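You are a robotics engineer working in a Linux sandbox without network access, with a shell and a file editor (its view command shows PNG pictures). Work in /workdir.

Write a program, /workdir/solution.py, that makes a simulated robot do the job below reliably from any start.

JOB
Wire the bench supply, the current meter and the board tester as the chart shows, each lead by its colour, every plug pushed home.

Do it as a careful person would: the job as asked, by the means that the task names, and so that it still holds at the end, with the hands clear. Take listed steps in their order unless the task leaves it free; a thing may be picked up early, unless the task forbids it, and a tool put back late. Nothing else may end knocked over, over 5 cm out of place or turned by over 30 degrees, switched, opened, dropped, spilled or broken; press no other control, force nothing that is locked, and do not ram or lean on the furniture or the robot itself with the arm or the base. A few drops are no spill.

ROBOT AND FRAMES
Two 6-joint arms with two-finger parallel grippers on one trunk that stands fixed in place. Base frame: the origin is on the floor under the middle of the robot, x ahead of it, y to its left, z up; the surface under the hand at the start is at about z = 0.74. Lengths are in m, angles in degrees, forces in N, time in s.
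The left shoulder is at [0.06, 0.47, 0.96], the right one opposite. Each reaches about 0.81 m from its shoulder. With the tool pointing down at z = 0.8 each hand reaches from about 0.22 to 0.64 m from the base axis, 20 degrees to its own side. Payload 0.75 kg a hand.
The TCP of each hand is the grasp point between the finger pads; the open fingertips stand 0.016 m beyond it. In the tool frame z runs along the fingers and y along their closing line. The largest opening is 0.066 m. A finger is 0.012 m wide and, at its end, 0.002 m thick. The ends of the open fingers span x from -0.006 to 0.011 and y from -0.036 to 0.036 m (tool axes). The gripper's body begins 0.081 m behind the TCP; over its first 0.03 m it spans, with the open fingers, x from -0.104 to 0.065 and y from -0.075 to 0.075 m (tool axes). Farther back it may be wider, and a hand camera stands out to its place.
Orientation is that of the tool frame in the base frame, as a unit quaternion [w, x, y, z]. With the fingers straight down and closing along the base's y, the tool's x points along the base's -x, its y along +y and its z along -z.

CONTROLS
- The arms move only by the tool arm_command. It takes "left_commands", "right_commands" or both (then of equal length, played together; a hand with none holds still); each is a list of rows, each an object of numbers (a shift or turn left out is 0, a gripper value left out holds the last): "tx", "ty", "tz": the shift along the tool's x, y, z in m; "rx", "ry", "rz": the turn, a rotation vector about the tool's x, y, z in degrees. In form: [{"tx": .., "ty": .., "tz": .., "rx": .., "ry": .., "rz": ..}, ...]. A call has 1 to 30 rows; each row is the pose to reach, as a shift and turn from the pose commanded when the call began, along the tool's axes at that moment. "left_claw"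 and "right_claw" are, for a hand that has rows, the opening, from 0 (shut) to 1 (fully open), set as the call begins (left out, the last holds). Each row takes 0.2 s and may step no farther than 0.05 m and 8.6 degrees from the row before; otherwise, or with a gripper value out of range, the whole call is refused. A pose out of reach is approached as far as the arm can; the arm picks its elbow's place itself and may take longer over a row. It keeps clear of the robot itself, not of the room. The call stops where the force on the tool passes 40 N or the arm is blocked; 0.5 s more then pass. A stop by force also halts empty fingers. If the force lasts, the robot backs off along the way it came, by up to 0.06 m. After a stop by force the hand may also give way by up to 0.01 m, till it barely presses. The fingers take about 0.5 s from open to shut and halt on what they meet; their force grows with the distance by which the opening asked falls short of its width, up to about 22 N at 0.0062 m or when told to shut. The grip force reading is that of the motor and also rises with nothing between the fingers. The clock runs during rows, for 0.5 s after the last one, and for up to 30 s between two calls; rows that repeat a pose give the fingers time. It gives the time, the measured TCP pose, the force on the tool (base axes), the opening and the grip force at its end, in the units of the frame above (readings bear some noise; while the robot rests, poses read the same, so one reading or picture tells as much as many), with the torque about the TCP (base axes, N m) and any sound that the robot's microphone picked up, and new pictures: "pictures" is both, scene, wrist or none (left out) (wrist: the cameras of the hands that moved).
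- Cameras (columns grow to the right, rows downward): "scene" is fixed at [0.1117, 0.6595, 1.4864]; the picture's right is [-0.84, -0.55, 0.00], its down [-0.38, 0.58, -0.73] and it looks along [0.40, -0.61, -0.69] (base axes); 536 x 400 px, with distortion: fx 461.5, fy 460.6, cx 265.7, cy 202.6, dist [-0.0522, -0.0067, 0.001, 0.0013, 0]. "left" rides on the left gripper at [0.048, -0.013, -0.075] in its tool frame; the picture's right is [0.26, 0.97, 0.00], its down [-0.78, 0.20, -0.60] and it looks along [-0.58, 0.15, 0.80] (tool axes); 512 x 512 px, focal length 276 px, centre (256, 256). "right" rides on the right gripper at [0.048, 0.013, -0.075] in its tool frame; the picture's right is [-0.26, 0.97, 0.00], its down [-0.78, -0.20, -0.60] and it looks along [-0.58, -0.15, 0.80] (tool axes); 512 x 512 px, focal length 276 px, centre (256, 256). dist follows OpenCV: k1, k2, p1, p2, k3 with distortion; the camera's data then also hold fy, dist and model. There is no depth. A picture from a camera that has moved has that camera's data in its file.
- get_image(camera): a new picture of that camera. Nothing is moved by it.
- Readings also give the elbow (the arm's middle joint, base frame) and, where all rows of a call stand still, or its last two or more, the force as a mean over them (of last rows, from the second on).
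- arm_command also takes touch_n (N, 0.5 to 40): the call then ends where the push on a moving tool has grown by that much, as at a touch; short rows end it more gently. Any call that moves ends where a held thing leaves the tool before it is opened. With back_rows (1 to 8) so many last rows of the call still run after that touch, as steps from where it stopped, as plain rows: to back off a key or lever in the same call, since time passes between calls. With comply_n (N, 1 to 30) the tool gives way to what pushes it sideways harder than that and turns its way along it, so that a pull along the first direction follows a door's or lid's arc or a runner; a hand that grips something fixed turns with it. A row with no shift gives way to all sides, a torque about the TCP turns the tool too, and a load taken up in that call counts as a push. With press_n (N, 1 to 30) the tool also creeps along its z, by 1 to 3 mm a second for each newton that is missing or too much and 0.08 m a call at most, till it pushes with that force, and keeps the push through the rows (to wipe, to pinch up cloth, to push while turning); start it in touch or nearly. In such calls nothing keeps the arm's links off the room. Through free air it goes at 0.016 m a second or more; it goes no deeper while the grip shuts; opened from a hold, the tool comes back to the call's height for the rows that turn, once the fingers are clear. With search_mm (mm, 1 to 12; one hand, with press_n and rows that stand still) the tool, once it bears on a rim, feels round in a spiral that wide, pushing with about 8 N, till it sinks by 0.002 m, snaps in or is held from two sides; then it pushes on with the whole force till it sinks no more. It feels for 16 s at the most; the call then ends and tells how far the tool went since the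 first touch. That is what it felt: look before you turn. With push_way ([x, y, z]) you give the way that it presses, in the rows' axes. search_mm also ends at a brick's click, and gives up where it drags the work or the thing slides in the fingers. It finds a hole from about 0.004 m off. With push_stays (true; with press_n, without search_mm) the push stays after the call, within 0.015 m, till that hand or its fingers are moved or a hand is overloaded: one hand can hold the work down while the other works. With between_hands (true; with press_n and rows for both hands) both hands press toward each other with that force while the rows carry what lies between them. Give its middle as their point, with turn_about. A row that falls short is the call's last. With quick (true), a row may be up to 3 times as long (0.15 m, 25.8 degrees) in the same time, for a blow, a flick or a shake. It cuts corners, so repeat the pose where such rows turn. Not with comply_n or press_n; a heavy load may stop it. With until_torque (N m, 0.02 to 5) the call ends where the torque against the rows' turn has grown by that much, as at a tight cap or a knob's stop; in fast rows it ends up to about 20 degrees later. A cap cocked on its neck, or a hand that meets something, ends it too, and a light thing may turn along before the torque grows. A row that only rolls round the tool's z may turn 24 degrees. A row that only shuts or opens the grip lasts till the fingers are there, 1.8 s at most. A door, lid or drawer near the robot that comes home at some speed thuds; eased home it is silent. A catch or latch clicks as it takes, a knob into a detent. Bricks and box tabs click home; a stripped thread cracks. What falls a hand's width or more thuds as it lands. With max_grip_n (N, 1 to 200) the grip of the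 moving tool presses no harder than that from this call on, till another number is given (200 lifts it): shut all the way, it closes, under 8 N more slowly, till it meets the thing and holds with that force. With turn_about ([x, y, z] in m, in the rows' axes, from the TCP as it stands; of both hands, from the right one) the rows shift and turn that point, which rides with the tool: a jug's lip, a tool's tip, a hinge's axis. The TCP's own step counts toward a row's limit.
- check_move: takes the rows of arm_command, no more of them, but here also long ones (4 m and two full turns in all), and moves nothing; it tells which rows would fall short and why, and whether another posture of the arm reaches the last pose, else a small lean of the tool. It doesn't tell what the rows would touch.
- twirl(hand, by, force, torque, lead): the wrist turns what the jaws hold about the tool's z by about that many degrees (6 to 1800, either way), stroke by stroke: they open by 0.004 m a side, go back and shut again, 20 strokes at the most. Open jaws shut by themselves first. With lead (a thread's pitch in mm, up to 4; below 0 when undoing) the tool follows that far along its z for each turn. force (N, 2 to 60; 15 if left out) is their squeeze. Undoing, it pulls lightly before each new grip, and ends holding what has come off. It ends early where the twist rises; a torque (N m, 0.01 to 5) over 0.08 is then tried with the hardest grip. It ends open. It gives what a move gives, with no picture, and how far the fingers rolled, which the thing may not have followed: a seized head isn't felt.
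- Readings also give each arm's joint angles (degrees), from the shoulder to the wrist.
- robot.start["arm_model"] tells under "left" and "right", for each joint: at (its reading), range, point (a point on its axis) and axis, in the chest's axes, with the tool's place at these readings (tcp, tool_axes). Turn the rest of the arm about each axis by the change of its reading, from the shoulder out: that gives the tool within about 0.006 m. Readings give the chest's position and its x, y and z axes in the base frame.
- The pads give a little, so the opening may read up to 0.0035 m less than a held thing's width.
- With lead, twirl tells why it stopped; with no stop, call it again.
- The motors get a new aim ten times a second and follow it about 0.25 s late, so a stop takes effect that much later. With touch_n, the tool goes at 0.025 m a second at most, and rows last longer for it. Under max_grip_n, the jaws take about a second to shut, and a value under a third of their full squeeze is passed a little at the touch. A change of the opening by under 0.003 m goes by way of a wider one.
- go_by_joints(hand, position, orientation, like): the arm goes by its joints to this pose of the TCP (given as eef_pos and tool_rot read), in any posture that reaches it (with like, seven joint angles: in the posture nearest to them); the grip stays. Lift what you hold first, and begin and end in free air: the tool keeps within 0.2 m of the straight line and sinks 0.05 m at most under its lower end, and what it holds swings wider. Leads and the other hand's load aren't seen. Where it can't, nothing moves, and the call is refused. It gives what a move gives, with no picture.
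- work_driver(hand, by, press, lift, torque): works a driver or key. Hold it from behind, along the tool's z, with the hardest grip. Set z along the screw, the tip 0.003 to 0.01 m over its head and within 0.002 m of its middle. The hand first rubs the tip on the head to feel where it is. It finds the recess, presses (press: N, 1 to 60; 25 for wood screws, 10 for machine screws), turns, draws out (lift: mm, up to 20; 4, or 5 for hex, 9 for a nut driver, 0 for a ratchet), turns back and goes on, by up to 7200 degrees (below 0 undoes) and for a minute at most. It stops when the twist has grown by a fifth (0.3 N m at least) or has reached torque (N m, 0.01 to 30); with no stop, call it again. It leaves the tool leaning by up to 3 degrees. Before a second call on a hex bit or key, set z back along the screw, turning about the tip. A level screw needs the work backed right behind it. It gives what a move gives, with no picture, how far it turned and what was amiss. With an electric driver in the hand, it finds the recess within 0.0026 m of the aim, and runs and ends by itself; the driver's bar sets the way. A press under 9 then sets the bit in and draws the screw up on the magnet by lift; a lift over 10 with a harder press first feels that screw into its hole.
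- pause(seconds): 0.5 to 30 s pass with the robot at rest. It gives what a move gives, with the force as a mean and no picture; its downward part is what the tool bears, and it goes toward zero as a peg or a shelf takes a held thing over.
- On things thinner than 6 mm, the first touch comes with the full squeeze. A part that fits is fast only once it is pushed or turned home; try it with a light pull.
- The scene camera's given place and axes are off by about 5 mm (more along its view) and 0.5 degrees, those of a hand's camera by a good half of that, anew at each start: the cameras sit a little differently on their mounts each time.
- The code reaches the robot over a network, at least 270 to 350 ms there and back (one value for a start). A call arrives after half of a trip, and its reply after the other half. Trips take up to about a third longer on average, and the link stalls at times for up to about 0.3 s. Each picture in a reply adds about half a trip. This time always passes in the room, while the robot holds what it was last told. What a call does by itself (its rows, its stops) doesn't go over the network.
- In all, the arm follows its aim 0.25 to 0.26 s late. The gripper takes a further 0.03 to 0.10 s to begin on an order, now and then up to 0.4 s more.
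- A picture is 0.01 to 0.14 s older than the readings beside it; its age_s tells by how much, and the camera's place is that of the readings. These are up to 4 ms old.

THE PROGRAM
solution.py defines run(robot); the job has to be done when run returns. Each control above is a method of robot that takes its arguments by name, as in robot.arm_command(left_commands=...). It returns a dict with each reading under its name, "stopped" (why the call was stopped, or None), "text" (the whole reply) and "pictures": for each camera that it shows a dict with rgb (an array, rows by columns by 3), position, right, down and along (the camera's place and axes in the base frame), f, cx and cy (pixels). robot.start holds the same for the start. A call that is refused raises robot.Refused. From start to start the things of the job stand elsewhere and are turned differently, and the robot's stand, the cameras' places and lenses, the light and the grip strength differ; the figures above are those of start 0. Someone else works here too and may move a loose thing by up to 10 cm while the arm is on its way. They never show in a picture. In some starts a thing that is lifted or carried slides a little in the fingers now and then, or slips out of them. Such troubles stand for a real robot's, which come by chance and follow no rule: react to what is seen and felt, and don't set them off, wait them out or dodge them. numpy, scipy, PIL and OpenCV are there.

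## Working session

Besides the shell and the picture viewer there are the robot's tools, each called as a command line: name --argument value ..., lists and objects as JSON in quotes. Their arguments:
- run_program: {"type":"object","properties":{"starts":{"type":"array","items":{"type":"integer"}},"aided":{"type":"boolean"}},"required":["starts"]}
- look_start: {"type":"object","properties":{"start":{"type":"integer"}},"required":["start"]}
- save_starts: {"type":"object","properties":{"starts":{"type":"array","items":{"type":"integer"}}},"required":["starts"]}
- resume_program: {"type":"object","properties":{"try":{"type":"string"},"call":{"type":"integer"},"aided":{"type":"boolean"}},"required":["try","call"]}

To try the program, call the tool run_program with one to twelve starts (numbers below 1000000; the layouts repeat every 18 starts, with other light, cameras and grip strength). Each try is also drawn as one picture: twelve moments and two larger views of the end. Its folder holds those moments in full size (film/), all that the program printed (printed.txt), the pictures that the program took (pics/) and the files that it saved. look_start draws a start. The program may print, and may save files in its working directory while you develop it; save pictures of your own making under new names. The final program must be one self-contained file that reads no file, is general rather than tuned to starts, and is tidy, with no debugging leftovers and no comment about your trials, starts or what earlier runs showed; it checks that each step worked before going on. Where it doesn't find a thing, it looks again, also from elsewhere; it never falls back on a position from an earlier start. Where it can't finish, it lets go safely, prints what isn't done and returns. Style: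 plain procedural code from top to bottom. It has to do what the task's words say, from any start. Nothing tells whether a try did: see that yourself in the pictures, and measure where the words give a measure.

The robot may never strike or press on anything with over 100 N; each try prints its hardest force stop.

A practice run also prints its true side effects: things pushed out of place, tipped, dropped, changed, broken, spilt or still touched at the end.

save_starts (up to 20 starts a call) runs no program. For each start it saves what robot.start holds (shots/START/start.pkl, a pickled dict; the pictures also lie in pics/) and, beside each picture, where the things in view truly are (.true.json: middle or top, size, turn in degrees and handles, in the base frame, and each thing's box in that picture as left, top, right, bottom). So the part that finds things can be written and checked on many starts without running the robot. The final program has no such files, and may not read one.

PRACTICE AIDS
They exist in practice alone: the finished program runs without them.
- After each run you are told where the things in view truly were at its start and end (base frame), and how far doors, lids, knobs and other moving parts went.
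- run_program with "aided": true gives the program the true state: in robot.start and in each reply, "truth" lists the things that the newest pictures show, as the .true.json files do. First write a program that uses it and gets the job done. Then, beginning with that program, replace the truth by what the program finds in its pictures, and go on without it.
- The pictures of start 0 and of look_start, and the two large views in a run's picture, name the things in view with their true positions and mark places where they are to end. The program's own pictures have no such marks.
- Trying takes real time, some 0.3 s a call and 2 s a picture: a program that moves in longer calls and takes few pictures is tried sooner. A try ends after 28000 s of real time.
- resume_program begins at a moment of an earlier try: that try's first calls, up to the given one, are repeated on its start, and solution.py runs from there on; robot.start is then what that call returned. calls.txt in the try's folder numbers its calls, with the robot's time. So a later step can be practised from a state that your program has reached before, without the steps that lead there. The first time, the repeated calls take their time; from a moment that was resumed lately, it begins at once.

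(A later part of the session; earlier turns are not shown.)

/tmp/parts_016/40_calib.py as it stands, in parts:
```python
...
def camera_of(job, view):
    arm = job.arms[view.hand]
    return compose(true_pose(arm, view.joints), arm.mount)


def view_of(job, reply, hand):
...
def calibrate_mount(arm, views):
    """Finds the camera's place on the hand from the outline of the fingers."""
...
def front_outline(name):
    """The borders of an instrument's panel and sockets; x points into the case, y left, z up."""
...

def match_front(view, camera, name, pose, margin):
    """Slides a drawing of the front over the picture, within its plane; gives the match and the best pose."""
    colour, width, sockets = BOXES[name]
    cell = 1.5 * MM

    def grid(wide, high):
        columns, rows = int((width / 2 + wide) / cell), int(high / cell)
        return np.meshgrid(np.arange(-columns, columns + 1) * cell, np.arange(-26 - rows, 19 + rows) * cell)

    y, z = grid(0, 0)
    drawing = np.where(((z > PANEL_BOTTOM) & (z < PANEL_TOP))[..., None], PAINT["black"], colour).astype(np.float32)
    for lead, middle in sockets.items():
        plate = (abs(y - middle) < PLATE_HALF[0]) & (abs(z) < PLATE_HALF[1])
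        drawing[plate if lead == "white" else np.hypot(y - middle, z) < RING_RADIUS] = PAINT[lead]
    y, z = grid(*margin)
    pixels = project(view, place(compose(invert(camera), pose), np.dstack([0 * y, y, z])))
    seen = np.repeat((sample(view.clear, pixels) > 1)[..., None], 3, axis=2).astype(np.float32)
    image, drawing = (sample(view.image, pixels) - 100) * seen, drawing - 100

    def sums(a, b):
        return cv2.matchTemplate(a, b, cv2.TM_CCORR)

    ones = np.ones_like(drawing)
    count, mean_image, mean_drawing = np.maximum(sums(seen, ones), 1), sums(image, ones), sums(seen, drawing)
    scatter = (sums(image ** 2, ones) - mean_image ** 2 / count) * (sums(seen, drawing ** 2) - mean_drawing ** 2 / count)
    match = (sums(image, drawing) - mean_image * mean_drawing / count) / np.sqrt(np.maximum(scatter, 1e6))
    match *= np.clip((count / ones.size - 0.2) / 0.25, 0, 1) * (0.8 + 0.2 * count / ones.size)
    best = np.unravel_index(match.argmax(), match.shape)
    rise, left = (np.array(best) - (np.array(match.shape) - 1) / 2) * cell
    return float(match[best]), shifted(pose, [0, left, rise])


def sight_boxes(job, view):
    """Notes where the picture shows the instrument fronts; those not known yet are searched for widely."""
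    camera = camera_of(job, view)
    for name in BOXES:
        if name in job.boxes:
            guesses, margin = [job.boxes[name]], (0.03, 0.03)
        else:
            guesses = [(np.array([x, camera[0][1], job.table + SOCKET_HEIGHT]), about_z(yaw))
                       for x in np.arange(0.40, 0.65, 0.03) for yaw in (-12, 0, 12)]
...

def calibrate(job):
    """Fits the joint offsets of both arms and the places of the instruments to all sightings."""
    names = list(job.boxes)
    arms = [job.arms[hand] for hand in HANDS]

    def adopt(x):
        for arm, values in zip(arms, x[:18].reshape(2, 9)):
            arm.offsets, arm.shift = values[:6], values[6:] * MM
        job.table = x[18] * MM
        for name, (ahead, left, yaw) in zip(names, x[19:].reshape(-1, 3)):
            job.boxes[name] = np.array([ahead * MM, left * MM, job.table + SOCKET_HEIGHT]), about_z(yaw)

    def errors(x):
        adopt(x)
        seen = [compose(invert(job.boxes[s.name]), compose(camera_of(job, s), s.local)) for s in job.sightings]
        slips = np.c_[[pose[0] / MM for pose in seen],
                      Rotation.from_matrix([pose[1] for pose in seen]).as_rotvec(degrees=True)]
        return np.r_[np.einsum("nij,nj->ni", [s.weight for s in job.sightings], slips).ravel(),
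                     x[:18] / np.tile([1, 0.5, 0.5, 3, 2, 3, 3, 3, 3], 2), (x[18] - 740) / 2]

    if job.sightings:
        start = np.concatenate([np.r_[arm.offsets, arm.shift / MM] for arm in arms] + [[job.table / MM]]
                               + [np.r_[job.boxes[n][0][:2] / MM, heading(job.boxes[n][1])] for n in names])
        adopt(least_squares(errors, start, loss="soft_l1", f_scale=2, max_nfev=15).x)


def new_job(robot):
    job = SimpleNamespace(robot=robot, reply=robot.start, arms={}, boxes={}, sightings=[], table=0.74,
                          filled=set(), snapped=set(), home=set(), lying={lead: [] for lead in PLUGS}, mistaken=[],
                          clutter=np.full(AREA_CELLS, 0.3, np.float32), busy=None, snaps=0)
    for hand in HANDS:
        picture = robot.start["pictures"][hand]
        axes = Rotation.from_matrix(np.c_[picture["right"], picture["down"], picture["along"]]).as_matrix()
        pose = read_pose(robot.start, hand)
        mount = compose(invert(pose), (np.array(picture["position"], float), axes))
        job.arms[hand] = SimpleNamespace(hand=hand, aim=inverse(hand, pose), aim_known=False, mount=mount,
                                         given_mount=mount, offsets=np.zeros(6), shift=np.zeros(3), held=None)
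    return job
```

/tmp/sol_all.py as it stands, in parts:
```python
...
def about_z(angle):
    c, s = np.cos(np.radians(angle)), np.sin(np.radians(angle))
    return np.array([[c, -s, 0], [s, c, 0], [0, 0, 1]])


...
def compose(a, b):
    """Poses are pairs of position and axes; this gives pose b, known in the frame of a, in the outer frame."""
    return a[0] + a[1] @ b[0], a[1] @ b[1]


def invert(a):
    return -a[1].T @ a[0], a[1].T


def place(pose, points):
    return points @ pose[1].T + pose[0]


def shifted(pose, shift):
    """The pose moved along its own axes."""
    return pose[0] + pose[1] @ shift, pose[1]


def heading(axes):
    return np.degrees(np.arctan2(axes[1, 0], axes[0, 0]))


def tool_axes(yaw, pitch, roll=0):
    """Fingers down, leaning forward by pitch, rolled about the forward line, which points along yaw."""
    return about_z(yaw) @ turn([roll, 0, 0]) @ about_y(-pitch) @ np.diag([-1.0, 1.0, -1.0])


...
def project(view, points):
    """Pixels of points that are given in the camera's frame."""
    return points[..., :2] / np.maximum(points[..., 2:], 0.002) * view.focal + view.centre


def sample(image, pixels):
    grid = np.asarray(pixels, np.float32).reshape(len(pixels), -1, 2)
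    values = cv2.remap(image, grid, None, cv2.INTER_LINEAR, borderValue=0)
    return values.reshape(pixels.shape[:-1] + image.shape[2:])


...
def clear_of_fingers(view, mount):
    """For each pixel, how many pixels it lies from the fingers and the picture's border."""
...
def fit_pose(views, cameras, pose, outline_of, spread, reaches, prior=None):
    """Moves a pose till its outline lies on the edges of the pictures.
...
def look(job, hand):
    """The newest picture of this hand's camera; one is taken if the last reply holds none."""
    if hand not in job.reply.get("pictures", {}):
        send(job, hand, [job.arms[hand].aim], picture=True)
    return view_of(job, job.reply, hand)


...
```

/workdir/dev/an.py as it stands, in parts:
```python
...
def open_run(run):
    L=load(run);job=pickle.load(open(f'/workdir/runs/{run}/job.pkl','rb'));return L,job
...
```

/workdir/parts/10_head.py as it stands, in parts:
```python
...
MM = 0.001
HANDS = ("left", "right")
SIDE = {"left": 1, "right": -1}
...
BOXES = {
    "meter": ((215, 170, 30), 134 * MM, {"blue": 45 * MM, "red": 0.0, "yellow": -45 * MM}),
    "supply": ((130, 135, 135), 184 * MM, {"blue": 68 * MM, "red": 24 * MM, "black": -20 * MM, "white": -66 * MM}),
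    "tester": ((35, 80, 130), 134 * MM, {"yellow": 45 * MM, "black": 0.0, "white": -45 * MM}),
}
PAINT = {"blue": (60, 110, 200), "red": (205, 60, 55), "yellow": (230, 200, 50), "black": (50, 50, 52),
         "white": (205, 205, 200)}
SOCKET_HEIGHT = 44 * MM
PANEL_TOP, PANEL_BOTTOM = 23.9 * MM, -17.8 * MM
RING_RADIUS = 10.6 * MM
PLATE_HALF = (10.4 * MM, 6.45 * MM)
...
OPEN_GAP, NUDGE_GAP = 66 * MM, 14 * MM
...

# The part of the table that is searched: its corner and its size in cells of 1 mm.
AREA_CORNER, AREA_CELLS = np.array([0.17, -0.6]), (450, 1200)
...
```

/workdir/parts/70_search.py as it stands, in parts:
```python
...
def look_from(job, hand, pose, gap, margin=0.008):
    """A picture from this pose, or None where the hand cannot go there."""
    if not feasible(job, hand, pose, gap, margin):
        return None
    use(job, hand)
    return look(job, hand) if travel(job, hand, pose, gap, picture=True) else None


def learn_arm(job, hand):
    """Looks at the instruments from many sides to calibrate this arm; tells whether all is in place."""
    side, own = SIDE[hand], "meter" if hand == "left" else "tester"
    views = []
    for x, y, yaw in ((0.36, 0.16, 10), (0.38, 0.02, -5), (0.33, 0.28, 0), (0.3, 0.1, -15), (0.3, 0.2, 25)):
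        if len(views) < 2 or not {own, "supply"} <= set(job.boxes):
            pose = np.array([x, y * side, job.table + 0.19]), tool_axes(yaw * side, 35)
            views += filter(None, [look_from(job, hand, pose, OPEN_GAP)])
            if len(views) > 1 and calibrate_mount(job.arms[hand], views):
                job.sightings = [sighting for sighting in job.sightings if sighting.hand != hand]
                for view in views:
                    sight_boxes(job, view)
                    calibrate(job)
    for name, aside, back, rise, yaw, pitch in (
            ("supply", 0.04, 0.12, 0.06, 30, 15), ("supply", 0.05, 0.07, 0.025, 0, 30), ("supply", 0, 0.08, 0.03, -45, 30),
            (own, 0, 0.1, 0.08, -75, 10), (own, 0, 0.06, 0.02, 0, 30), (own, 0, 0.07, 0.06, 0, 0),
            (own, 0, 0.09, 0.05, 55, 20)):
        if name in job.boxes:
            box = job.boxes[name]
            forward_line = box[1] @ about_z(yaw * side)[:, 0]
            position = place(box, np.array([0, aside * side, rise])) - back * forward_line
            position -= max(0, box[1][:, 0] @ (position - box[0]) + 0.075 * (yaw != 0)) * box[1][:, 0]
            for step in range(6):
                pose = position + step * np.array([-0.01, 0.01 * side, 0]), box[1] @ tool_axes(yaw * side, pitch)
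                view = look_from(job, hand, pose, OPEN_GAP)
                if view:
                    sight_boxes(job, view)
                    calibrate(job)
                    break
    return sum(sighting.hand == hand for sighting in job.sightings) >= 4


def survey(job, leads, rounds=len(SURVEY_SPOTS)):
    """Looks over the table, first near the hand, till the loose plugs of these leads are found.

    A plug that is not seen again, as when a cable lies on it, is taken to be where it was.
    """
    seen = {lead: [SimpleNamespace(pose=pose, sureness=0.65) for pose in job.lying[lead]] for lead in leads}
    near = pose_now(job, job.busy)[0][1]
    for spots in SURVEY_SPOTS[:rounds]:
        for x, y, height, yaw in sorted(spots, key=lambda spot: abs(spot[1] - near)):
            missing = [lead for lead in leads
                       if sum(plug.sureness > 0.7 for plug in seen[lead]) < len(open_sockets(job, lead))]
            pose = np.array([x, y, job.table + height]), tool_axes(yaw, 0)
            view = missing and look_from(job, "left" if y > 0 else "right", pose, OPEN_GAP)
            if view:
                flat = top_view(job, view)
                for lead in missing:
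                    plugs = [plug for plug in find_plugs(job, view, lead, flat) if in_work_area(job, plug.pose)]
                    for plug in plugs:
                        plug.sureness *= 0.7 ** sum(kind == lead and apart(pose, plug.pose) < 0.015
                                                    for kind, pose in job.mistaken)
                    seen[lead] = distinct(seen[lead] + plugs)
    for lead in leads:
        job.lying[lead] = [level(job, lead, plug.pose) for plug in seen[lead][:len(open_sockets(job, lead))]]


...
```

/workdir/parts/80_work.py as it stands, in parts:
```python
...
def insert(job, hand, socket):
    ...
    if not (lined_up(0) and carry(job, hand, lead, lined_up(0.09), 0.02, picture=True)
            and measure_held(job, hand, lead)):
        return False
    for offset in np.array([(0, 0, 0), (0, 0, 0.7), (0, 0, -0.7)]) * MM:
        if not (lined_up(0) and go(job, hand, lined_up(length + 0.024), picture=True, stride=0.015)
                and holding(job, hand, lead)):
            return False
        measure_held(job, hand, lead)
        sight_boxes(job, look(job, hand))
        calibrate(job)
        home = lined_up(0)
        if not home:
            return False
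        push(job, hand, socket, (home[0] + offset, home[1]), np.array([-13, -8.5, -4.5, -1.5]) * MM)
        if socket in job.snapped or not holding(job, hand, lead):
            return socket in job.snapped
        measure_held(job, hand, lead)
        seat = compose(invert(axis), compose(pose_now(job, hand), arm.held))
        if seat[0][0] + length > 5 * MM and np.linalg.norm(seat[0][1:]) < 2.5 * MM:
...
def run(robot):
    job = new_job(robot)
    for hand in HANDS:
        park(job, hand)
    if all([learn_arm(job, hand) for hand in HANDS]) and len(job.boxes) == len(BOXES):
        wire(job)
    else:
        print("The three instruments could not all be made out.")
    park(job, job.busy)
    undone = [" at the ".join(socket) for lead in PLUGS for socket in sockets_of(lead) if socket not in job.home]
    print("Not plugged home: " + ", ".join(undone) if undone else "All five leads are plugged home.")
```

```bash
cd /workdir; python3 - <<'E'
p='parts/40_calib.py';s=open(p).read()
a=s.index('def match_front(');b=s.index('def calibrate(job)')
s=s[:a]+'''def match_front(view, camera, name, pose, margin):
    """Slides a drawing of the front over the picture, within its plane; gives the two best matches and their poses."""
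    colour, width, sockets = BOXES[name]
    cell = 1.5 * MM

    def grid(wide, high):
        columns, rows = int((width / 2 + wide) / cell), int(high / cell)
        return np.meshgrid(np.arange(-columns, columns + 1) * cell, np.arange(-36 - rows, 19 + rows) * cell)

    def sums(a, b):
        return cv2.matchTemplate(a, b, cv2.TM_CCORR)

    y, z = grid(0, 0)
    drawing = np.where(((z > PANEL_BOTTOM) & (z < PANEL_TOP))[..., None], PAINT["black"], colour).astype(np.float32)
    drawing[z < -SOCKET_HEIGHT] = PAINT["white"]
    for lead, middle in sockets.items():
        plate = (abs(y - middle) < PLATE_HALF[0]) & (abs(z) < PLATE_HALF[1])
        drawing[plate if lead == "white" else np.hypot(y - middle, z) < RING_RADIUS] = PAINT[lead]
    y, z = grid(*margin)
    pixels = project(view, place(compose(invert(camera), pose), np.dstack([0 * y, y, z])))
    seen = np.repeat((sample(view.clear, pixels) > 1)[..., None], 3, axis=2).astype(np.float32)
    image, drawing = np.log(sample(view.image, pixels) / 90 + 0.1) * seen, np.log(drawing / 90 + 0.1)
    ones = np.ones_like(drawing)
    count, of_image, of_drawing = np.maximum(sums(seen, ones), 1), sums(image, ones), sums(seen, drawing)
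    scatter = (sums(image ** 2, ones) - of_image ** 2 / count) * (sums(seen, drawing ** 2) - of_drawing ** 2 / count)
    match = (sums(image, drawing) - of_image * of_drawing / count) / np.sqrt(np.maximum(scatter, 1))
    match *= np.clip((count / ones.size - 0.2) / 0.25, 0, 1) * (0.8 + 0.2 * count / ones.size)
    peaks = np.argwhere(match == cv2.dilate(match, np.ones((13, 13))))
    peaks = peaks[np.argsort(-match[tuple(peaks.T)])[:2]]
    places = (peaks - (np.array(match.shape) - 1) / 2) * cell
    return [(float(match[tuple(peak)]), shifted(pose, [0, left, rise])) for peak, (rise, left) in zip(peaks, places)]


def times_sighted(job, hand, name):
    return sum((sighting.hand, sighting.name) == (hand, name) for sighting in job.sightings)


def sight_box(job, view, name):
    """Notes where the picture shows this instrument's front; the less is known of it, the wider the search."""
    camera, outline, familiar = camera_of(job, view), front_outline(name), times_sighted(job, view.hand, name) > 3
    if name in job.boxes:
        guesses, spread = [job.boxes[name]], (15, 10, 10, 3, 3, 3)
        margin = (0.015, 0.015) if familiar else (0.06, 0.04)
    else:
        guesses = [(np.array([x, camera[0][1], job.table + SOCKET_HEIGHT]), about_z(yaw))
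                   for x in np.arange(0.40, 0.65, 0.03) for yaw in (-12, 0, 12)]
        margin, spread = (0.4, 0.04), (30, 20, 20, 4, 4, 8)
    peaks, tried = [peak for guess in guesses for peak in match_front(view, camera, name, guess, margin)], []
    for match, pose in sorted(peaks, key=lambda peak: -peak[0]):
        distance = np.linalg.norm(pose[0] - camera[0])
        ray = (pose[0] - camera[0]) / distance
        if match < 0.5 or len(tried) == 3:
            return
        if distance < 0.45 and pose[1][:, 0] @ ray > 0.4 and all(np.linalg.norm(ray - old) > 0.03 for old in tried):
            tried.append(ray)
            fit = fit_pose([view], [camera], pose, lambda *_: outline, spread, (6, 4, 3, 2, 2))
            if fit.share > (0.65 if familiar else 0.75) and fit.count > 0.4 * len(outline):
                weight = np.linalg.cholesky(np.linalg.inv(0.3 * fit.covariance + np.diag([0.04] * 3 + [0.005] * 3))).T
                job.sightings.append(SimpleNamespace(hand=view.hand, joints=view.joints, name=name, weight=weight,
                                                     local=compose(invert(camera), fit.pose)))
                job.boxes.setdefault(name, (fit.pose[0], about_z(heading(fit.pose[1]))))
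                return


'''+s[b:]
s=s.replace('''def new_job(robot):''','''def learn_from(job, view):
    for name in BOXES:
        sight_box(job, view, name)
    calibrate(job)


def new_job(robot):''')
open(p,'w').write(s)

p='parts/70_search.py';s=open(p).read()
a=s.index('def learn_arm(');b=s.index('def survey(')
s=s[:a]+'''def learn_arm(job, hand):
    """Looks at the instruments from many sides to calibrate this arm; tells whether it saw enough of them."""
    side, own = SIDE[hand], "meter" if hand == "left" else "tester"
    views = []
    for x, y, yaw in ((0.36, 0.16, 10), (0.38, 0.02, -5), (0.33, 0.28, 0), (0.3, 0.1, -15), (0.3, 0.2, 25)):
        if len(views) < 2 or not all(times_sighted(job, hand, name) for name in (own, "supply")):
            pose = np.array([x, y * side, job.table + 0.19]), tool_axes(yaw * side, 35)
            views += filter(None, [look_from(job, hand, pose, OPEN_GAP)])
            if len(views) > 1 and calibrate_mount(job.arms[hand], views):
                job.sightings = [sighting for sighting in job.sightings if sighting.hand != hand]
                for view in views:
                    learn_from(job, view)
    for name, aside, back, rise, yaw, pitch in CLOSE_LOOKS:
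        box = job.boxes.get(name or own)
        if box:
            position = place(box, np.array([0, aside * side, rise])) - back * box[1] @ about_z(yaw * side)[:, 0]
            position -= max(0, box[1][:, 0] @ (position - box[0]) + 0.075 * (yaw != 0)) * box[1][:, 0]
            for step in range(6):
                pose = position + step * np.array([-0.01, 0.01 * side, 0]), box[1] @ tool_axes(yaw * side, pitch)
                view = look_from(job, hand, pose, OPEN_GAP)
                if view:
                    learn_from(job, view)
                    break
    return all(times_sighted(job, hand, name) >= 2 for name in (own, "supply"))


'''+s[b:]
open(p,'w').write(s)

p='parts/10_head.py';s=open(p).read()
s=s.replace('''# The part of the table''','''# Looks at the fronts that calibrate an arm: the instrument (None for the one on the arm's side), how far the tool
# is aside of its middle, back from it and above it, and the tool's heading and pitch.
CLOSE_LOOKS = [("supply", 0.04, 0.12, 0.06, 30, 15), ("supply", 0.05, 0.07, 0.025, 0, 30),
               ("supply", 0, 0.08, 0.03, -45, 30), (None, 0, 0.1, 0.08, -75, 10), (None, 0, 0.06, 0.02, 0, 30),
               (None, 0, 0.07, 0.06, 0, 0), (None, 0, 0.09, 0.05, 55, 20)]

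# The part of the table''')
open(p,'w').write(s)

p='parts/80_work.py';s=open(p).read()
s=s.replace('''        sight_boxes(job, look(job, hand))
        calibrate(job)
''','''        learn_from(job, look(job, hand))
''')
s=s.replace('''    if all([learn_arm(job, hand) for hand in HANDS]) and len(job.boxes) == len(BOXES):
''','''    unsure = [hand for hand in HANDS if not learn_arm(job, hand)]
    if all(learn_arm(job, hand) for hand in unsure):
''')
open(p,'w').write(s)
E
cat > dev/t38.py <<'E'
"""replays the calibration of logged runs with the present code"""
from an import *
import time
for run in sys.argv[1:] or [r[5:] for r in sorted(glob.glob('runs/01[67]_*'))]:
    L,old=open_run(run);job=new_job(SimpleNamespace(start=L[0]));t=time.time()
    for h in HANDS:
        V=[view_of(job,r,h) for r in L[:30] if r['tag']=='learn_arm' and h in r.get('pictures',{})]
        calibrate_mount(job.arms[h],V[:2])
        for v in V: v.clear=clear_of_fingers(v,job.arms[h].mount);learn_from(job,v)
    print(run,''.join(s.name[0].upper() if s.hand=='left' else s.name[0] for s in job.sightings),' '.join(f'{b[0][0]*1000:.0f},{b[0][1]*1000:.1f},{heading(b[1]):.1f}' for n in BOXES for b in [job.boxes[n]]),round(time.time()-t,1))
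E
python3 dev/t38.py
```

```text
016_start0 MSTSTMSTMSTSSTMMMMstststst 496,252.5,-0.5 494,37.4,-0.5 494,17.0,-0.7 7.5
016_start10 MSMSTMSTSTSTMMMMsmstststst 490,202.5,-0.2 490,-12.7,-0.3 489,-33.1,-0.3 8.8
016_start12 MMSTMMSTMSTSTSTMMMMstsststst 489,202.2,-0.2 487,-13.5,-0.3 487,-34.0,-0.4 10.7
016_start16 MSTMSTMSTSTSTMMMMsmstststst 495,208.2,0.3 496,-6.7,0.4 496,-27.3,0.4 7.6
017_start2 MSTMSTMSTSTSTMMMMstst 533,264.9,1.1 537,50.0,1.0 537,29.7,1.0 7.2
017_start28 MSMSTMSTSTSTMMMMsmstststst 491,202.0,-0.3 490,-13.1,-0.2 490,-33.6,-0.3 8.5
017_start3 MSTMSTMSTSTSTMMMMststst 533,257.5,-0.1 533,42.4,-0.0 533,22.0,-0.1 7.2
017_start30 MMSTMMSTMMMMMststststst 489,202.0,-0.5 487,-13.4,-0.4 487,-34.0,-0.4 9.9
017_start34 MSTMSTMSTSTSTMMMMsmstststst 496,208.4,0.3 497,-6.6,0.3 497,-27.0,0.3 7.3
017_start5 MSTMSTMSTSTSTMMMMststststst 487,203.2,-0.5 486,-11.5,-0.4 486,-31.4,-0.4 7.6
017_start6 MSMSTMSTSTSTMMMMstmstststst 491,204.5,-0.0 491,-10.4,-0.1 491,-30.9,-0.2 9.8
017_start7 MSMSTMSTSTSTMMMMstmstststst 492,204.6,0.1 492,-10.4,0.1 492,-30.9,0.0 8.5
```

```bash
cd /workdir; python3 dev/ev.py 017_start30 115 295 | grep -v "lifting_grip\|direct_grip" | cut -c1-140 | head -60
```

```text
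115 clear_apron white
115   take white-supply -> right p15 r0 FETCH
115     look_again (443.1,22.3 h97) -> (443.3,2.2 h82) 191/0.72 188/0.65 172/0.20 157/0.28
116     look_again (443.3,2.2 h82) -> (450.4,26.2 h85) 158/0.79 160/0.62 165/0.37 161/0.50
119     look_again (450.4,26.2 h85) -> (450.9,25.9 h85) 182/0.78 184/0.44 161/0.85 157/0.49
120     pick_up  -> False 184/0.69
124       close_on  -> False  gap 9.4 off [ 3.5 -2.7  6.4]
127     look_again (450.9,25.9 h85) -> (455.0,23.3 h81) 183/0.78 178/0.63 161/0.99 161/0.55
128     pick_up  -> False 189/0.92
132       close_on  -> False  gap 0.2 off [4.3 1.1 5.2]
135     look_again (455.0,23.3 h81) -> (464.1,23.5 h75) 177/0.82 173/0.51 156/0.31 158/0.49
136     look_again (464.1,23.5 h75) -> (463.9,23.5 h75) 182/0.86 184/0.46 159/0.94 155/0.63
137     pick_up  -> False 184/0.97
144       close_on  -> False  gap 0.1 off [3.2 0.9 4. ]
147     look_again (463.9,23.5 h75) -> (469.7,21.6 h72) 157/0.81 161/0.67 157/0.39 163/0.67
148     pick_up  -> False 182/0.91
153       close_on  -> False  gap 0.1 off [3.3 2.7 1.8]
156     look_again (469.7,21.6 h72) -> None 159/0.54 160/0.68 153/0.34 163/0.58
157     survey [white] -> None  [(410.4,-340.8 h-96) (469.4,-1.7 h79)]
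187     look_again (469.4,-1.7 h79) -> None 155/0.50 155/0.41
188     survey [white] -> None  [(410.2,-340.7 h-96) (468.7,-1.8 h80)]
219     look_again (468.7,-1.8 h80) -> None 154/0.50 158/0.44
221     survey [white] -> None  [(410.1,-340.4 h-96) (441.1,-122.4 h60)]
252     look_again (441.1,-122.4 h60) -> None 192/0.21 178/0.24 161/0.22 130/0.40
254     look_again (410.1,-340.4 h-96) -> (409.8,-340.0 h-97) 193/0.72 180/0.56 170/0.96 160/0.50
256     pick_up  -> True 190/0.90
259       close_on  -> True  gap 14.8 off [ 1.1 -0.5 -2.6]
261   put_down  -> None  [(294.0,-315.0 h90)]
266   survey [black red white blue yellow] -> None  [(423.6,113.9 h73) (471.0,-195.0 h-38)] [(257.8,202.6 h96) (293.4,-148.1 h-88)] [(418.6,
271 plug_in black-supply
271   take black-supply
271     look_again (423.6,113.9 h73) -> (425.5,134.8 h75) 108/1.00 120/0.53 111/0.27 116/0.25
273     look_again (425.5,134.8 h75) -> (423.8,113.5 h73) 142/0.97 129/0.49 139/0.22
275     look_again (423.8,113.5 h73) -> (425.2,134.7 h75) 108/1.00 120/0.52 111/0.29 118/0.27
277     look_again (425.2,134.7 h75) -> (423.4,113.5 h73) 142/0.96 127/0.50 138/0.22
279     look_again (423.4,113.5 h73) -> (425.2,134.2 h75) 121/0.52 111/0.28 87/0.56 118/0.26
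281     look_again (425.2,134.2 h75) -> (423.6,113.6 h73) 142/0.97 128/0.48 134/0.21
283     look_again (423.6,113.6 h73) -> (425.1,134.2 h75) 116/0.28 123/0.24 89/0.52 116/0.27
285     look_again (425.1,134.2 h75) -> (423.8,113.6 h73) 142/0.95 128/0.47 139/0.22
287     look_again (423.8,113.6 h73) -> (425.2,134.5 h75) 116/0.89 114/0.31 123/0.27 119/0.29
289     look_again (425.2,134.5 h75) -> (423.5,113.6 h73) 142/0.96 128/0.47 136/0.23
291     look_again (423.5,113.6 h73) -> (425.3,134.6 h75) 108/1.00 121/0.51 114/0.28 119/0.27
293     look_again (425.3,134.6 h75) -> (423.6,113.7 h73) 142/0.98 107/0.38 139/0.23
295 plug_in black-tester
295   take black-tester -> right p35 r0 direct
295     look_again (471.0,-195.0 h-38) -> (470.9,-195.0 h-38) 122/0.84 126/0.29 111/0.35 131/1.00
```

```bash
cd /workdir; ls; ls parts dev runs; wc -l parts/*.py; cat parts/10_head.py
```

```text
dev
parts
pics
runs
shots
solution.py
start0
v
dev:
an.py
armfit.py
armfit0.pkl
base.py
build.py
calshow.py
caltest.py
ev.py
exp1.py
fingerfit.py
fingerfit2.py
lib.py
mont.py
pic.py
plot.py
rect.py
sfm.py
sfm0.pkl
sfm0t.pkl
sheet.py
t1.py
t10.py
t11.py
t12.py
t13.py
t14.py
t15.py
t16.py
t17.py
t18.py
t19.py
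t2.py
t20.py
t21.py
t22.py
t23.py
t24.py
t25.py
t26.py
t27.py
t28.py
t29.py
t3.py
t30.py
t31.py
t32.py
t33.py
t34.py
t35.py
t36.py
t37.py
t38.py
t4.py
t5.py
t6.py
t7.py
t8.py
t9.py
wrap.py
x_calib.py
x_ik.py
zoom.py

parts:
10_head.py
20_kin.py
30_edges.py
40_calib.py
50_motion.py
60_plugs.py
62_plan.py
70_search.py
80_work.py

runs:
002_start1
003_start0
004_start0
005_start0
006_start0
007_start0
008_start0
009_start0
010_start0
011_start10
011_start14
011_start17
011_start4
012_start0
013_start0
013_start10
013_start4
014_start0
015_start0
016_start0
016_start10
016_start12
016_start16
017_start2
017_start28
017_start3
017_start30
017_start34
017_start5
017_start6
017_start7
   80 parts/10_head.py
   87 parts/20_kin.py
  106 parts/30_edges.py
  179 parts/40_calib.py
  148 parts/50_motion.py
  201 parts/60_plugs.py
  166 parts/62_plan.py
   87 parts/70_search.py
  430 parts/80_work.py
 1484 total
"""Wires the current meter, the bench supply and the board tester with their five leads.

The hand cameras first find the three instrument fronts, which also serve to calibrate both arms.
Each plug is then looked for, gripped, measured in the fingers, pushed into its socket and checked.
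Lengths are in metres and angles in degrees unless a name or a comment says otherwise.
"""
from types import SimpleNamespace

import cv2
import numpy as np
from scipy.optimize import least_squares
from scipy.spatial.transform import Rotation

MM = 0.001
HANDS = ("left", "right")
SIDE = {"left": 1, "right": -1}
UP = np.array([0.0, 0.0, 1.0])
GREY = np.ones(3) / np.sqrt(3)

# The instruments: case colour, width of the dark panel, and each socket's lead colour and place
# (to the left of the panel's middle). The chart joins the two sockets of each colour.
BOXES = {
    "meter": ((215, 170, 30), 134 * MM, {"blue": 45 * MM, "red": 0.0, "yellow": -45 * MM}),
    "supply": ((130, 135, 135), 184 * MM, {"blue": 68 * MM, "red": 24 * MM, "black": -20 * MM, "white": -66 * MM}),
    "tester": ((35, 80, 130), 134 * MM, {"yellow": 45 * MM, "black": 0.0, "white": -45 * MM}),
}
PAINT = {"blue": (60, 110, 200), "red": (205, 60, 55), "yellow": (230, 200, 50), "black": (50, 50, 52),
         "white": (205, 205, 200)}
SOCKET_HEIGHT = 44 * MM
PANEL_TOP, PANEL_BOTTOM = 23.9 * MM, -17.8 * MM
RING_RADIUS = 10.6 * MM
PLATE_HALF = (10.4 * MM, 6.45 * MM)

# A plug's metal, body and boot as cross-sections in mm: place along the plug, half width, half height and
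# corner cut. x points to the tip and is zero at the shoulder, which meets the panel when the plug is home.
BOOT = [(-28, 3.5, 3.5, 2), (-38, 2.25, 2.25, 1.3)]
ROUND_BODY = [(0, 5.1, 5.1, 3), (-0.8, 5.9, 5.9, 3.45), (-24.8, 5.9, 5.9, 3.45), (-27.8, 4.5, 4.5, 2.6)]
FLAT_BODY = [(0, 6.8, 3.2, 1.1), (-1.1, 7.9, 4.3, 1.1), (-26.6, 7.9, 4.3, 1.1), (-27.7, 6.8, 3.2, 1.1)]
BANANA = [[(16, 0.8, 0.8, 0.5), (14, 2, 2, 1.2), (0, 2, 2, 1.2)], ROUND_BODY, BOOT]
BARREL = [[(10, 1.2, 1.2, 0.7), (7.8, 2.7, 2.7, 1.6), (0, 2.7, 2.7, 1.6)], ROUND_BODY, BOOT]
USB = [[(9, 5.3, 1.1, 0.4), (7.1, 6.5, 2, 0.5), (0, 6.5, 2, 0.5)], FLAT_BODY, BOOT]
PLUGS = {"black": BANANA, "red": BANANA, "white": USB, "blue": BARREL, "yellow": BANANA}
MIDDLE = np.array([-14 * MM, 0, 0])
PINCH = np.array([-11 * MM, 0, 0])
# The colour step from the surroundings into a plug; zero stands for any step.
TINT = {"red": (0.82, -0.41, -0.41), "yellow": (0.5, 0.3, -0.8), "blue": (-0.63, -0.13, 0.76),
        "black": (-0.35, -0.35, -0.35), "white": (0, 0, 0)}

# How far from the panels the loop of a plugged lead may come to lie.
APRON = 0.16

OPEN_GAP, NUDGE_GAP = 66 * MM, 14 * MM
# How hard the joints pull toward their aim, in N m a radian, and how far the aim may lead the tool.
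STIFFNESS = np.array([66.0, 265.0, 227.0, 57.0, 100.0, 100.0])
LONGEST_LEAD = 0.058

# One finger as convex parts in the tool frame; y is measured outward from its pad.
FINGER = [np.array(part) * MM for part in (
    [(7.8, 0, 16.2), (-1.6, 0, 16.2), (-25.5, 6.6, -49.8), (8.2, 1.9, 16.2), (18.5, 24, -34.8), (-1.6, 2, 16.2),
     (-14, 26, -45), (16, 7, -35)],
    [(x, y, z) for x, z in ((17, -35), (22, -40), (25, -46), (24.5, -53), (19, -60), (-25, -50), (-23, -58))
     for y in (6.8, 40)],
    [(x, y, z) for x in (-18, 19) for y in (7.5, 40) for z in (-59, -76)])]
# The rest of the hand, and the robot's own deck, as ranges of x, y and z in mm.
HAND_BLOCKS = [((-25, 25), (-75, 75), (-99, -71)), ((25, 66), (-26, 26), (-111, -66)),
               ((-104, 25), (-50, 50), (-160, -88))]
DECK = ((-100, 175), (-700, 700), (700, 837))

# Looks at the fronts that calibrate an arm: the instrument (None for the one on the arm's side), how far the tool
# is aside of its middle, back from it and above it, and the tool's heading and pitch.
CLOSE_LOOKS = [("supply", 0.04, 0.12, 0.06, 30, 15), ("supply", 0.05, 0.07, 0.025, 0, 30),
               ("supply", 0, 0.08, 0.03, -45, 30), (None, 0, 0.1, 0.08, -75, 10), (None, 0, 0.06, 0.02, 0, 30),
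               (None, 0, 0.07, 0.06, 0, 0), (None, 0, 0.09, 0.05, 55, 20)]

# The part of the table that is searched: its corner and its size in cells of 1 mm.
AREA_CORNER, AREA_CELLS = np.array([0.17, -0.6]), (450, 1200)
# Places over the table to look from (x, y, height, heading); each round is tried only while a plug is missing.
SURVEY_SPOTS = [[(0.25, 0.26, 0.19, 0), (0.25, 0.05, 0.19, 0), (0.25, -0.05, 0.19, 0), (0.25, -0.26, 0.19, 0)],
                [(0.39, y, 0.15, 0) for y in (0.36, 0.2, 0.06, -0.06, -0.2, -0.34)],
                [(0.27, y, 0.16, -90 * np.sign(y)) for y in (0.42, 0.26, 0.1, -0.1, -0.26, -0.42)]]
```

```bash
cd /workdir; cat parts/40_calib.py
```

```text
# ---------------------------------------------------------------- calibration on the instrument fronts

def true_pose(arm, joints):
    """Where the tool really is at these joint readings."""
    position, axes = forward(arm.hand, joints + arm.offsets)
    return position + arm.shift, axes


def joints_for(arm, pose):
    """The joint readings at which the tool really has this pose."""
    return inverse(arm.hand, (pose[0] - arm.shift, pose[1])) - arm.offsets


def camera_of(job, view):
    arm = job.arms[view.hand]
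    return compose(true_pose(arm, view.joints), arm.mount)


def view_of(job, reply, hand):
    picture = reply["pictures"][hand]
    view = SimpleNamespace(hand=hand, image=np.asarray(picture["rgb"], np.float32), focal=picture["f"],
                           centre=np.array([picture["cx"], picture["cy"]]) - 0.5, gap=reply[hand + "_finger_gap"],
                           joints=inverse(hand, read_pose(reply, hand)))
    view.clear = clear_of_fingers(view, job.arms[hand].mount)
    return view


def finger_outline(view, _):
    rows = []
    for side in (-1, 1):
        blade = (FINGER[0] + [0, view.gap / 2, 0]) * [1, side, 1]
        for a, b, begin, end, spacing in ((0, 1, 0.2, 0.8, 0.4), (1, 2, 0.04, 0.85, 1.5), (4, 3, 0.45, 0.95, 1.5)):
            span = blade[b] - blade[a]
            rows.append(segment(blade[a] + begin * span, blade[a] + end * span, spacing * MM, side * GREY))
    return np.vstack(rows)


def calibrate_mount(arm, views):
    """Finds the camera's place on the hand from the outline of the fingers."""
    whole = np.pad(np.full(np.subtract(views[0].clear.shape, 8), 9, np.float32), 4)
    bare = [SimpleNamespace(**{**vars(view), "clear": whole}) for view in views]
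    fit = fit_pose(bare, [(np.zeros(3), np.eye(3))] * len(views), invert(arm.mount), finger_outline,
                   (4, 4, 4, 0.3, 0.3, 0.3), (24, 16, 10, 6, 3, 2), invert(arm.given_mount))
    if fit.share > 0.4:
        arm.mount = invert(fit.pose)
    for view in views:
        view.clear = clear_of_fingers(view, arm.mount)
    return fit.share > 0.4


def front_outline(name):
    """The borders of an instrument's panel and sockets; x points into the case, y left, z up."""
    colour, width, sockets = BOXES[name]
    step = np.subtract(PAINT["black"], colour)
    step, half = step / np.linalg.norm(step), width / 2 - 3 * MM
    rows = [segment((0, half, PANEL_TOP), (0, -half, PANEL_TOP), 5 * MM, step),
            segment((0, -half, PANEL_BOTTOM), (0, half, PANEL_BOTTOM), 5 * MM, step)]
    for lead, y in sockets.items():
        if lead == "white":
            corners = np.array([(0, 1, 1), (0, -1, 1), (0, -1, -1), (0, 1, -1)]) * (0, *PLATE_HALF)
        else:
            angle = np.linspace(0, 2 * np.pi, 28, endpoint=False)
            corners = RING_RADIUS * 1.006 * np.c_[0 * angle, np.cos(angle), np.sin(angle)]
        corners = corners + (-0.3 * MM, y, 0)
        for a, b in zip(corners, np.roll(corners, -1, axis=0)):
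            rows.append(segment(0.85 * a + 0.15 * b, 0.15 * a + 0.85 * b, 2 * MM, GREY))
    return np.vstack(rows)


def match_front(view, camera, name, pose, margin):
    """Slides a drawing of the front over the picture, within its plane; gives the two best matches and their poses."""
    colour, width, sockets = BOXES[name]
    cell = 1.5 * MM

    def grid(wide, high):
        columns, rows = int((width / 2 + wide) / cell), int(high / cell)
        return np.meshgrid(np.arange(-columns, columns + 1) * cell, np.arange(-36 - rows, 19 + rows) * cell)

    def sums(a, b):
        return cv2.matchTemplate(a, b, cv2.TM_CCORR)

    y, z = grid(0, 0)
    drawing = np.where(((z > PANEL_BOTTOM) & (z < PANEL_TOP))[..., None], PAINT["black"], colour).astype(np.float32)
    drawing[z < -SOCKET_HEIGHT] = PAINT["white"]
    for lead, middle in sockets.items():
        plate = (abs(y - middle) < PLATE_HALF[0]) & (abs(z) < PLATE_HALF[1])
        drawing[plate if lead == "white" else np.hypot(y - middle, z) < RING_RADIUS] = PAINT[lead]
    y, z = grid(*margin)
    pixels = project(view, place(compose(invert(camera), pose), np.dstack([0 * y, y, z])))
    seen = np.repeat((sample(view.clear, pixels) > 1)[..., None], 3, axis=2).astype(np.float32)
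    image, drawing = np.log(sample(view.image, pixels) / 90 + 0.1) * seen, np.log(drawing / 90 + 0.1)
    ones = np.ones_like(drawing)
    count, of_image, of_drawing = np.maximum(sums(seen, ones), 1), sums(image, ones), sums(seen, drawing)
    scatter = (sums(image ** 2, ones) - of_image ** 2 / count) * (sums(seen, drawing ** 2) - of_drawing ** 2 / count)
    match = (sums(image, drawing) - of_image * of_drawing / count) / np.sqrt(np.maximum(scatter, 1))
    match *= np.clip((count / ones.size - 0.2) / 0.25, 0, 1) * (0.8 + 0.2 * count / ones.size)
    peaks = np.argwhere(match == cv2.dilate(match, np.ones((13, 13))))
    peaks = peaks[np.argsort(-match[tuple(peaks.T)])[:2]]
    places = (peaks - (np.array(match.shape) - 1) / 2) * cell
    return [(float(match[tuple(peak)]), shifted(pose, [0, left, rise])) for peak, (rise, left) in zip(peaks, places)]


def times_sighted(job, hand, name):
    return sum((sighting.hand, sighting.name) == (hand, name) for sighting in job.sightings)


def sight_box(job, view, name):
    """Notes where the picture shows this instrument's front; the less is known of it, the wider the search."""
    camera, outline, familiar = camera_of(job, view), front_outline(name), times_sighted(job, view.hand, name) > 3
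    if name in job.boxes:
        guesses, spread = [job.boxes[name]], (15, 10, 10, 3, 3, 3)
        margin = (0.015, 0.015) if familiar else (0.06, 0.04)
    else:
        guesses = [(np.array([x, camera[0][1], job.table + SOCKET_HEIGHT]), about_z(yaw))
                   for x in np.arange(0.40, 0.65, 0.03) for yaw in (-12, 0, 12)]
        margin, spread = (0.4, 0.04), (30, 20, 20, 4, 4, 8)
    peaks, tried = [peak for guess in guesses for peak in match_front(view, camera, name, guess, margin)], []
    for match, pose in sorted(peaks, key=lambda peak: -peak[0]):
        distance = np.linalg.norm(pose[0] - camera[0])
        ray = (pose[0] - camera[0]) / distance
        if match < 0.5 or len(tried) == 3:
            return
        if distance < 0.45 and pose[1][:, 0] @ ray > 0.4 and all(np.linalg.norm(ray - old) > 0.03 for old in tried):
            tried.append(ray)
            fit = fit_pose([view], [camera], pose, lambda *_: outline, spread, (6, 4, 3, 2, 2))
            if fit.share > (0.65 if familiar else 0.75) and fit.count > 0.4 * len(outline):
                weight = np.linalg.cholesky(np.linalg.inv(0.3 * fit.covariance + np.diag([0.04] * 3 + [0.005] * 3))).T
                job.sightings.append(SimpleNamespace(hand=view.hand, joints=view.joints, name=name, weight=weight,
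                                                     local=compose(invert(camera), fit.pose)))
                job.boxes.setdefault(name, (fit.pose[0], about_z(heading(fit.pose[1]))))
                return


def calibrate(job):
    """Fits the joint offsets of both arms and the places of the instruments to all sightings."""
    names = list(job.boxes)
    arms = [job.arms[hand] for hand in HANDS]

    def adopt(x):
        for arm, values in zip(arms, x[:18].reshape(2, 9)):
            arm.offsets, arm.shift = values[:6], values[6:] * MM
        job.table = x[18] * MM
        for name, (ahead, left, yaw) in zip(names, x[19:].reshape(-1, 3)):
            job.boxes[name] = np.array([ahead * MM, left * MM, job.table + SOCKET_HEIGHT]), about_z(yaw)

    def errors(x):
        adopt(x)
        seen = [compose(invert(job.boxes[s.name]), compose(camera_of(job, s), s.local)) for s in job.sightings]
        slips = np.c_[[pose[0] / MM for pose in seen],
                      Rotation.from_matrix([pose[1] for pose in seen]).as_rotvec(degrees=True)]
        return np.r_[np.einsum("nij,nj->ni", [s.weight for s in job.sightings], slips).ravel(),
                     x[:18] / np.tile([1, 0.5, 0.5, 3, 2, 3, 3, 3, 3], 2), (x[18] - 740) / 2]

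    if job.sightings:
        start = np.concatenate([np.r_[arm.offsets, arm.shift / MM] for arm in arms] + [[job.table / MM]]
                               + [np.r_[job.boxes[n][0][:2] / MM, heading(job.boxes[n][1])] for n in names])
        adopt(least_squares(errors, start, loss="soft_l1", f_scale=2, max_nfev=15).x)


def learn_from(job, view):
    for name in BOXES:
        sight_box(job, view, name)
    calibrate(job)


def new_job(robot):
    job = SimpleNamespace(robot=robot, reply=robot.start, arms={}, boxes={}, sightings=[], table=0.74,
                          filled=set(), snapped=set(), home=set(), lying={lead: [] for lead in PLUGS}, mistaken=[],
                          clutter=np.full(AREA_CELLS, 0.3, np.float32), busy=None, snaps=0)
    for hand in HANDS:
        picture = robot.start["pictures"][hand]
        axes = Rotation.from_matrix(np.c_[picture["right"], picture["down"], picture["along"]]).as_matrix()
        pose = read_pose(robot.start, hand)
        mount = compose(invert(pose), (np.array(picture["position"], float), axes))
        job.arms[hand] = SimpleNamespace(hand=hand, aim=inverse(hand, pose), aim_known=False, mount=mount,
                                         given_mount=mount, offsets=np.zeros(6), shift=np.zeros(3), held=None)
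    return job
```

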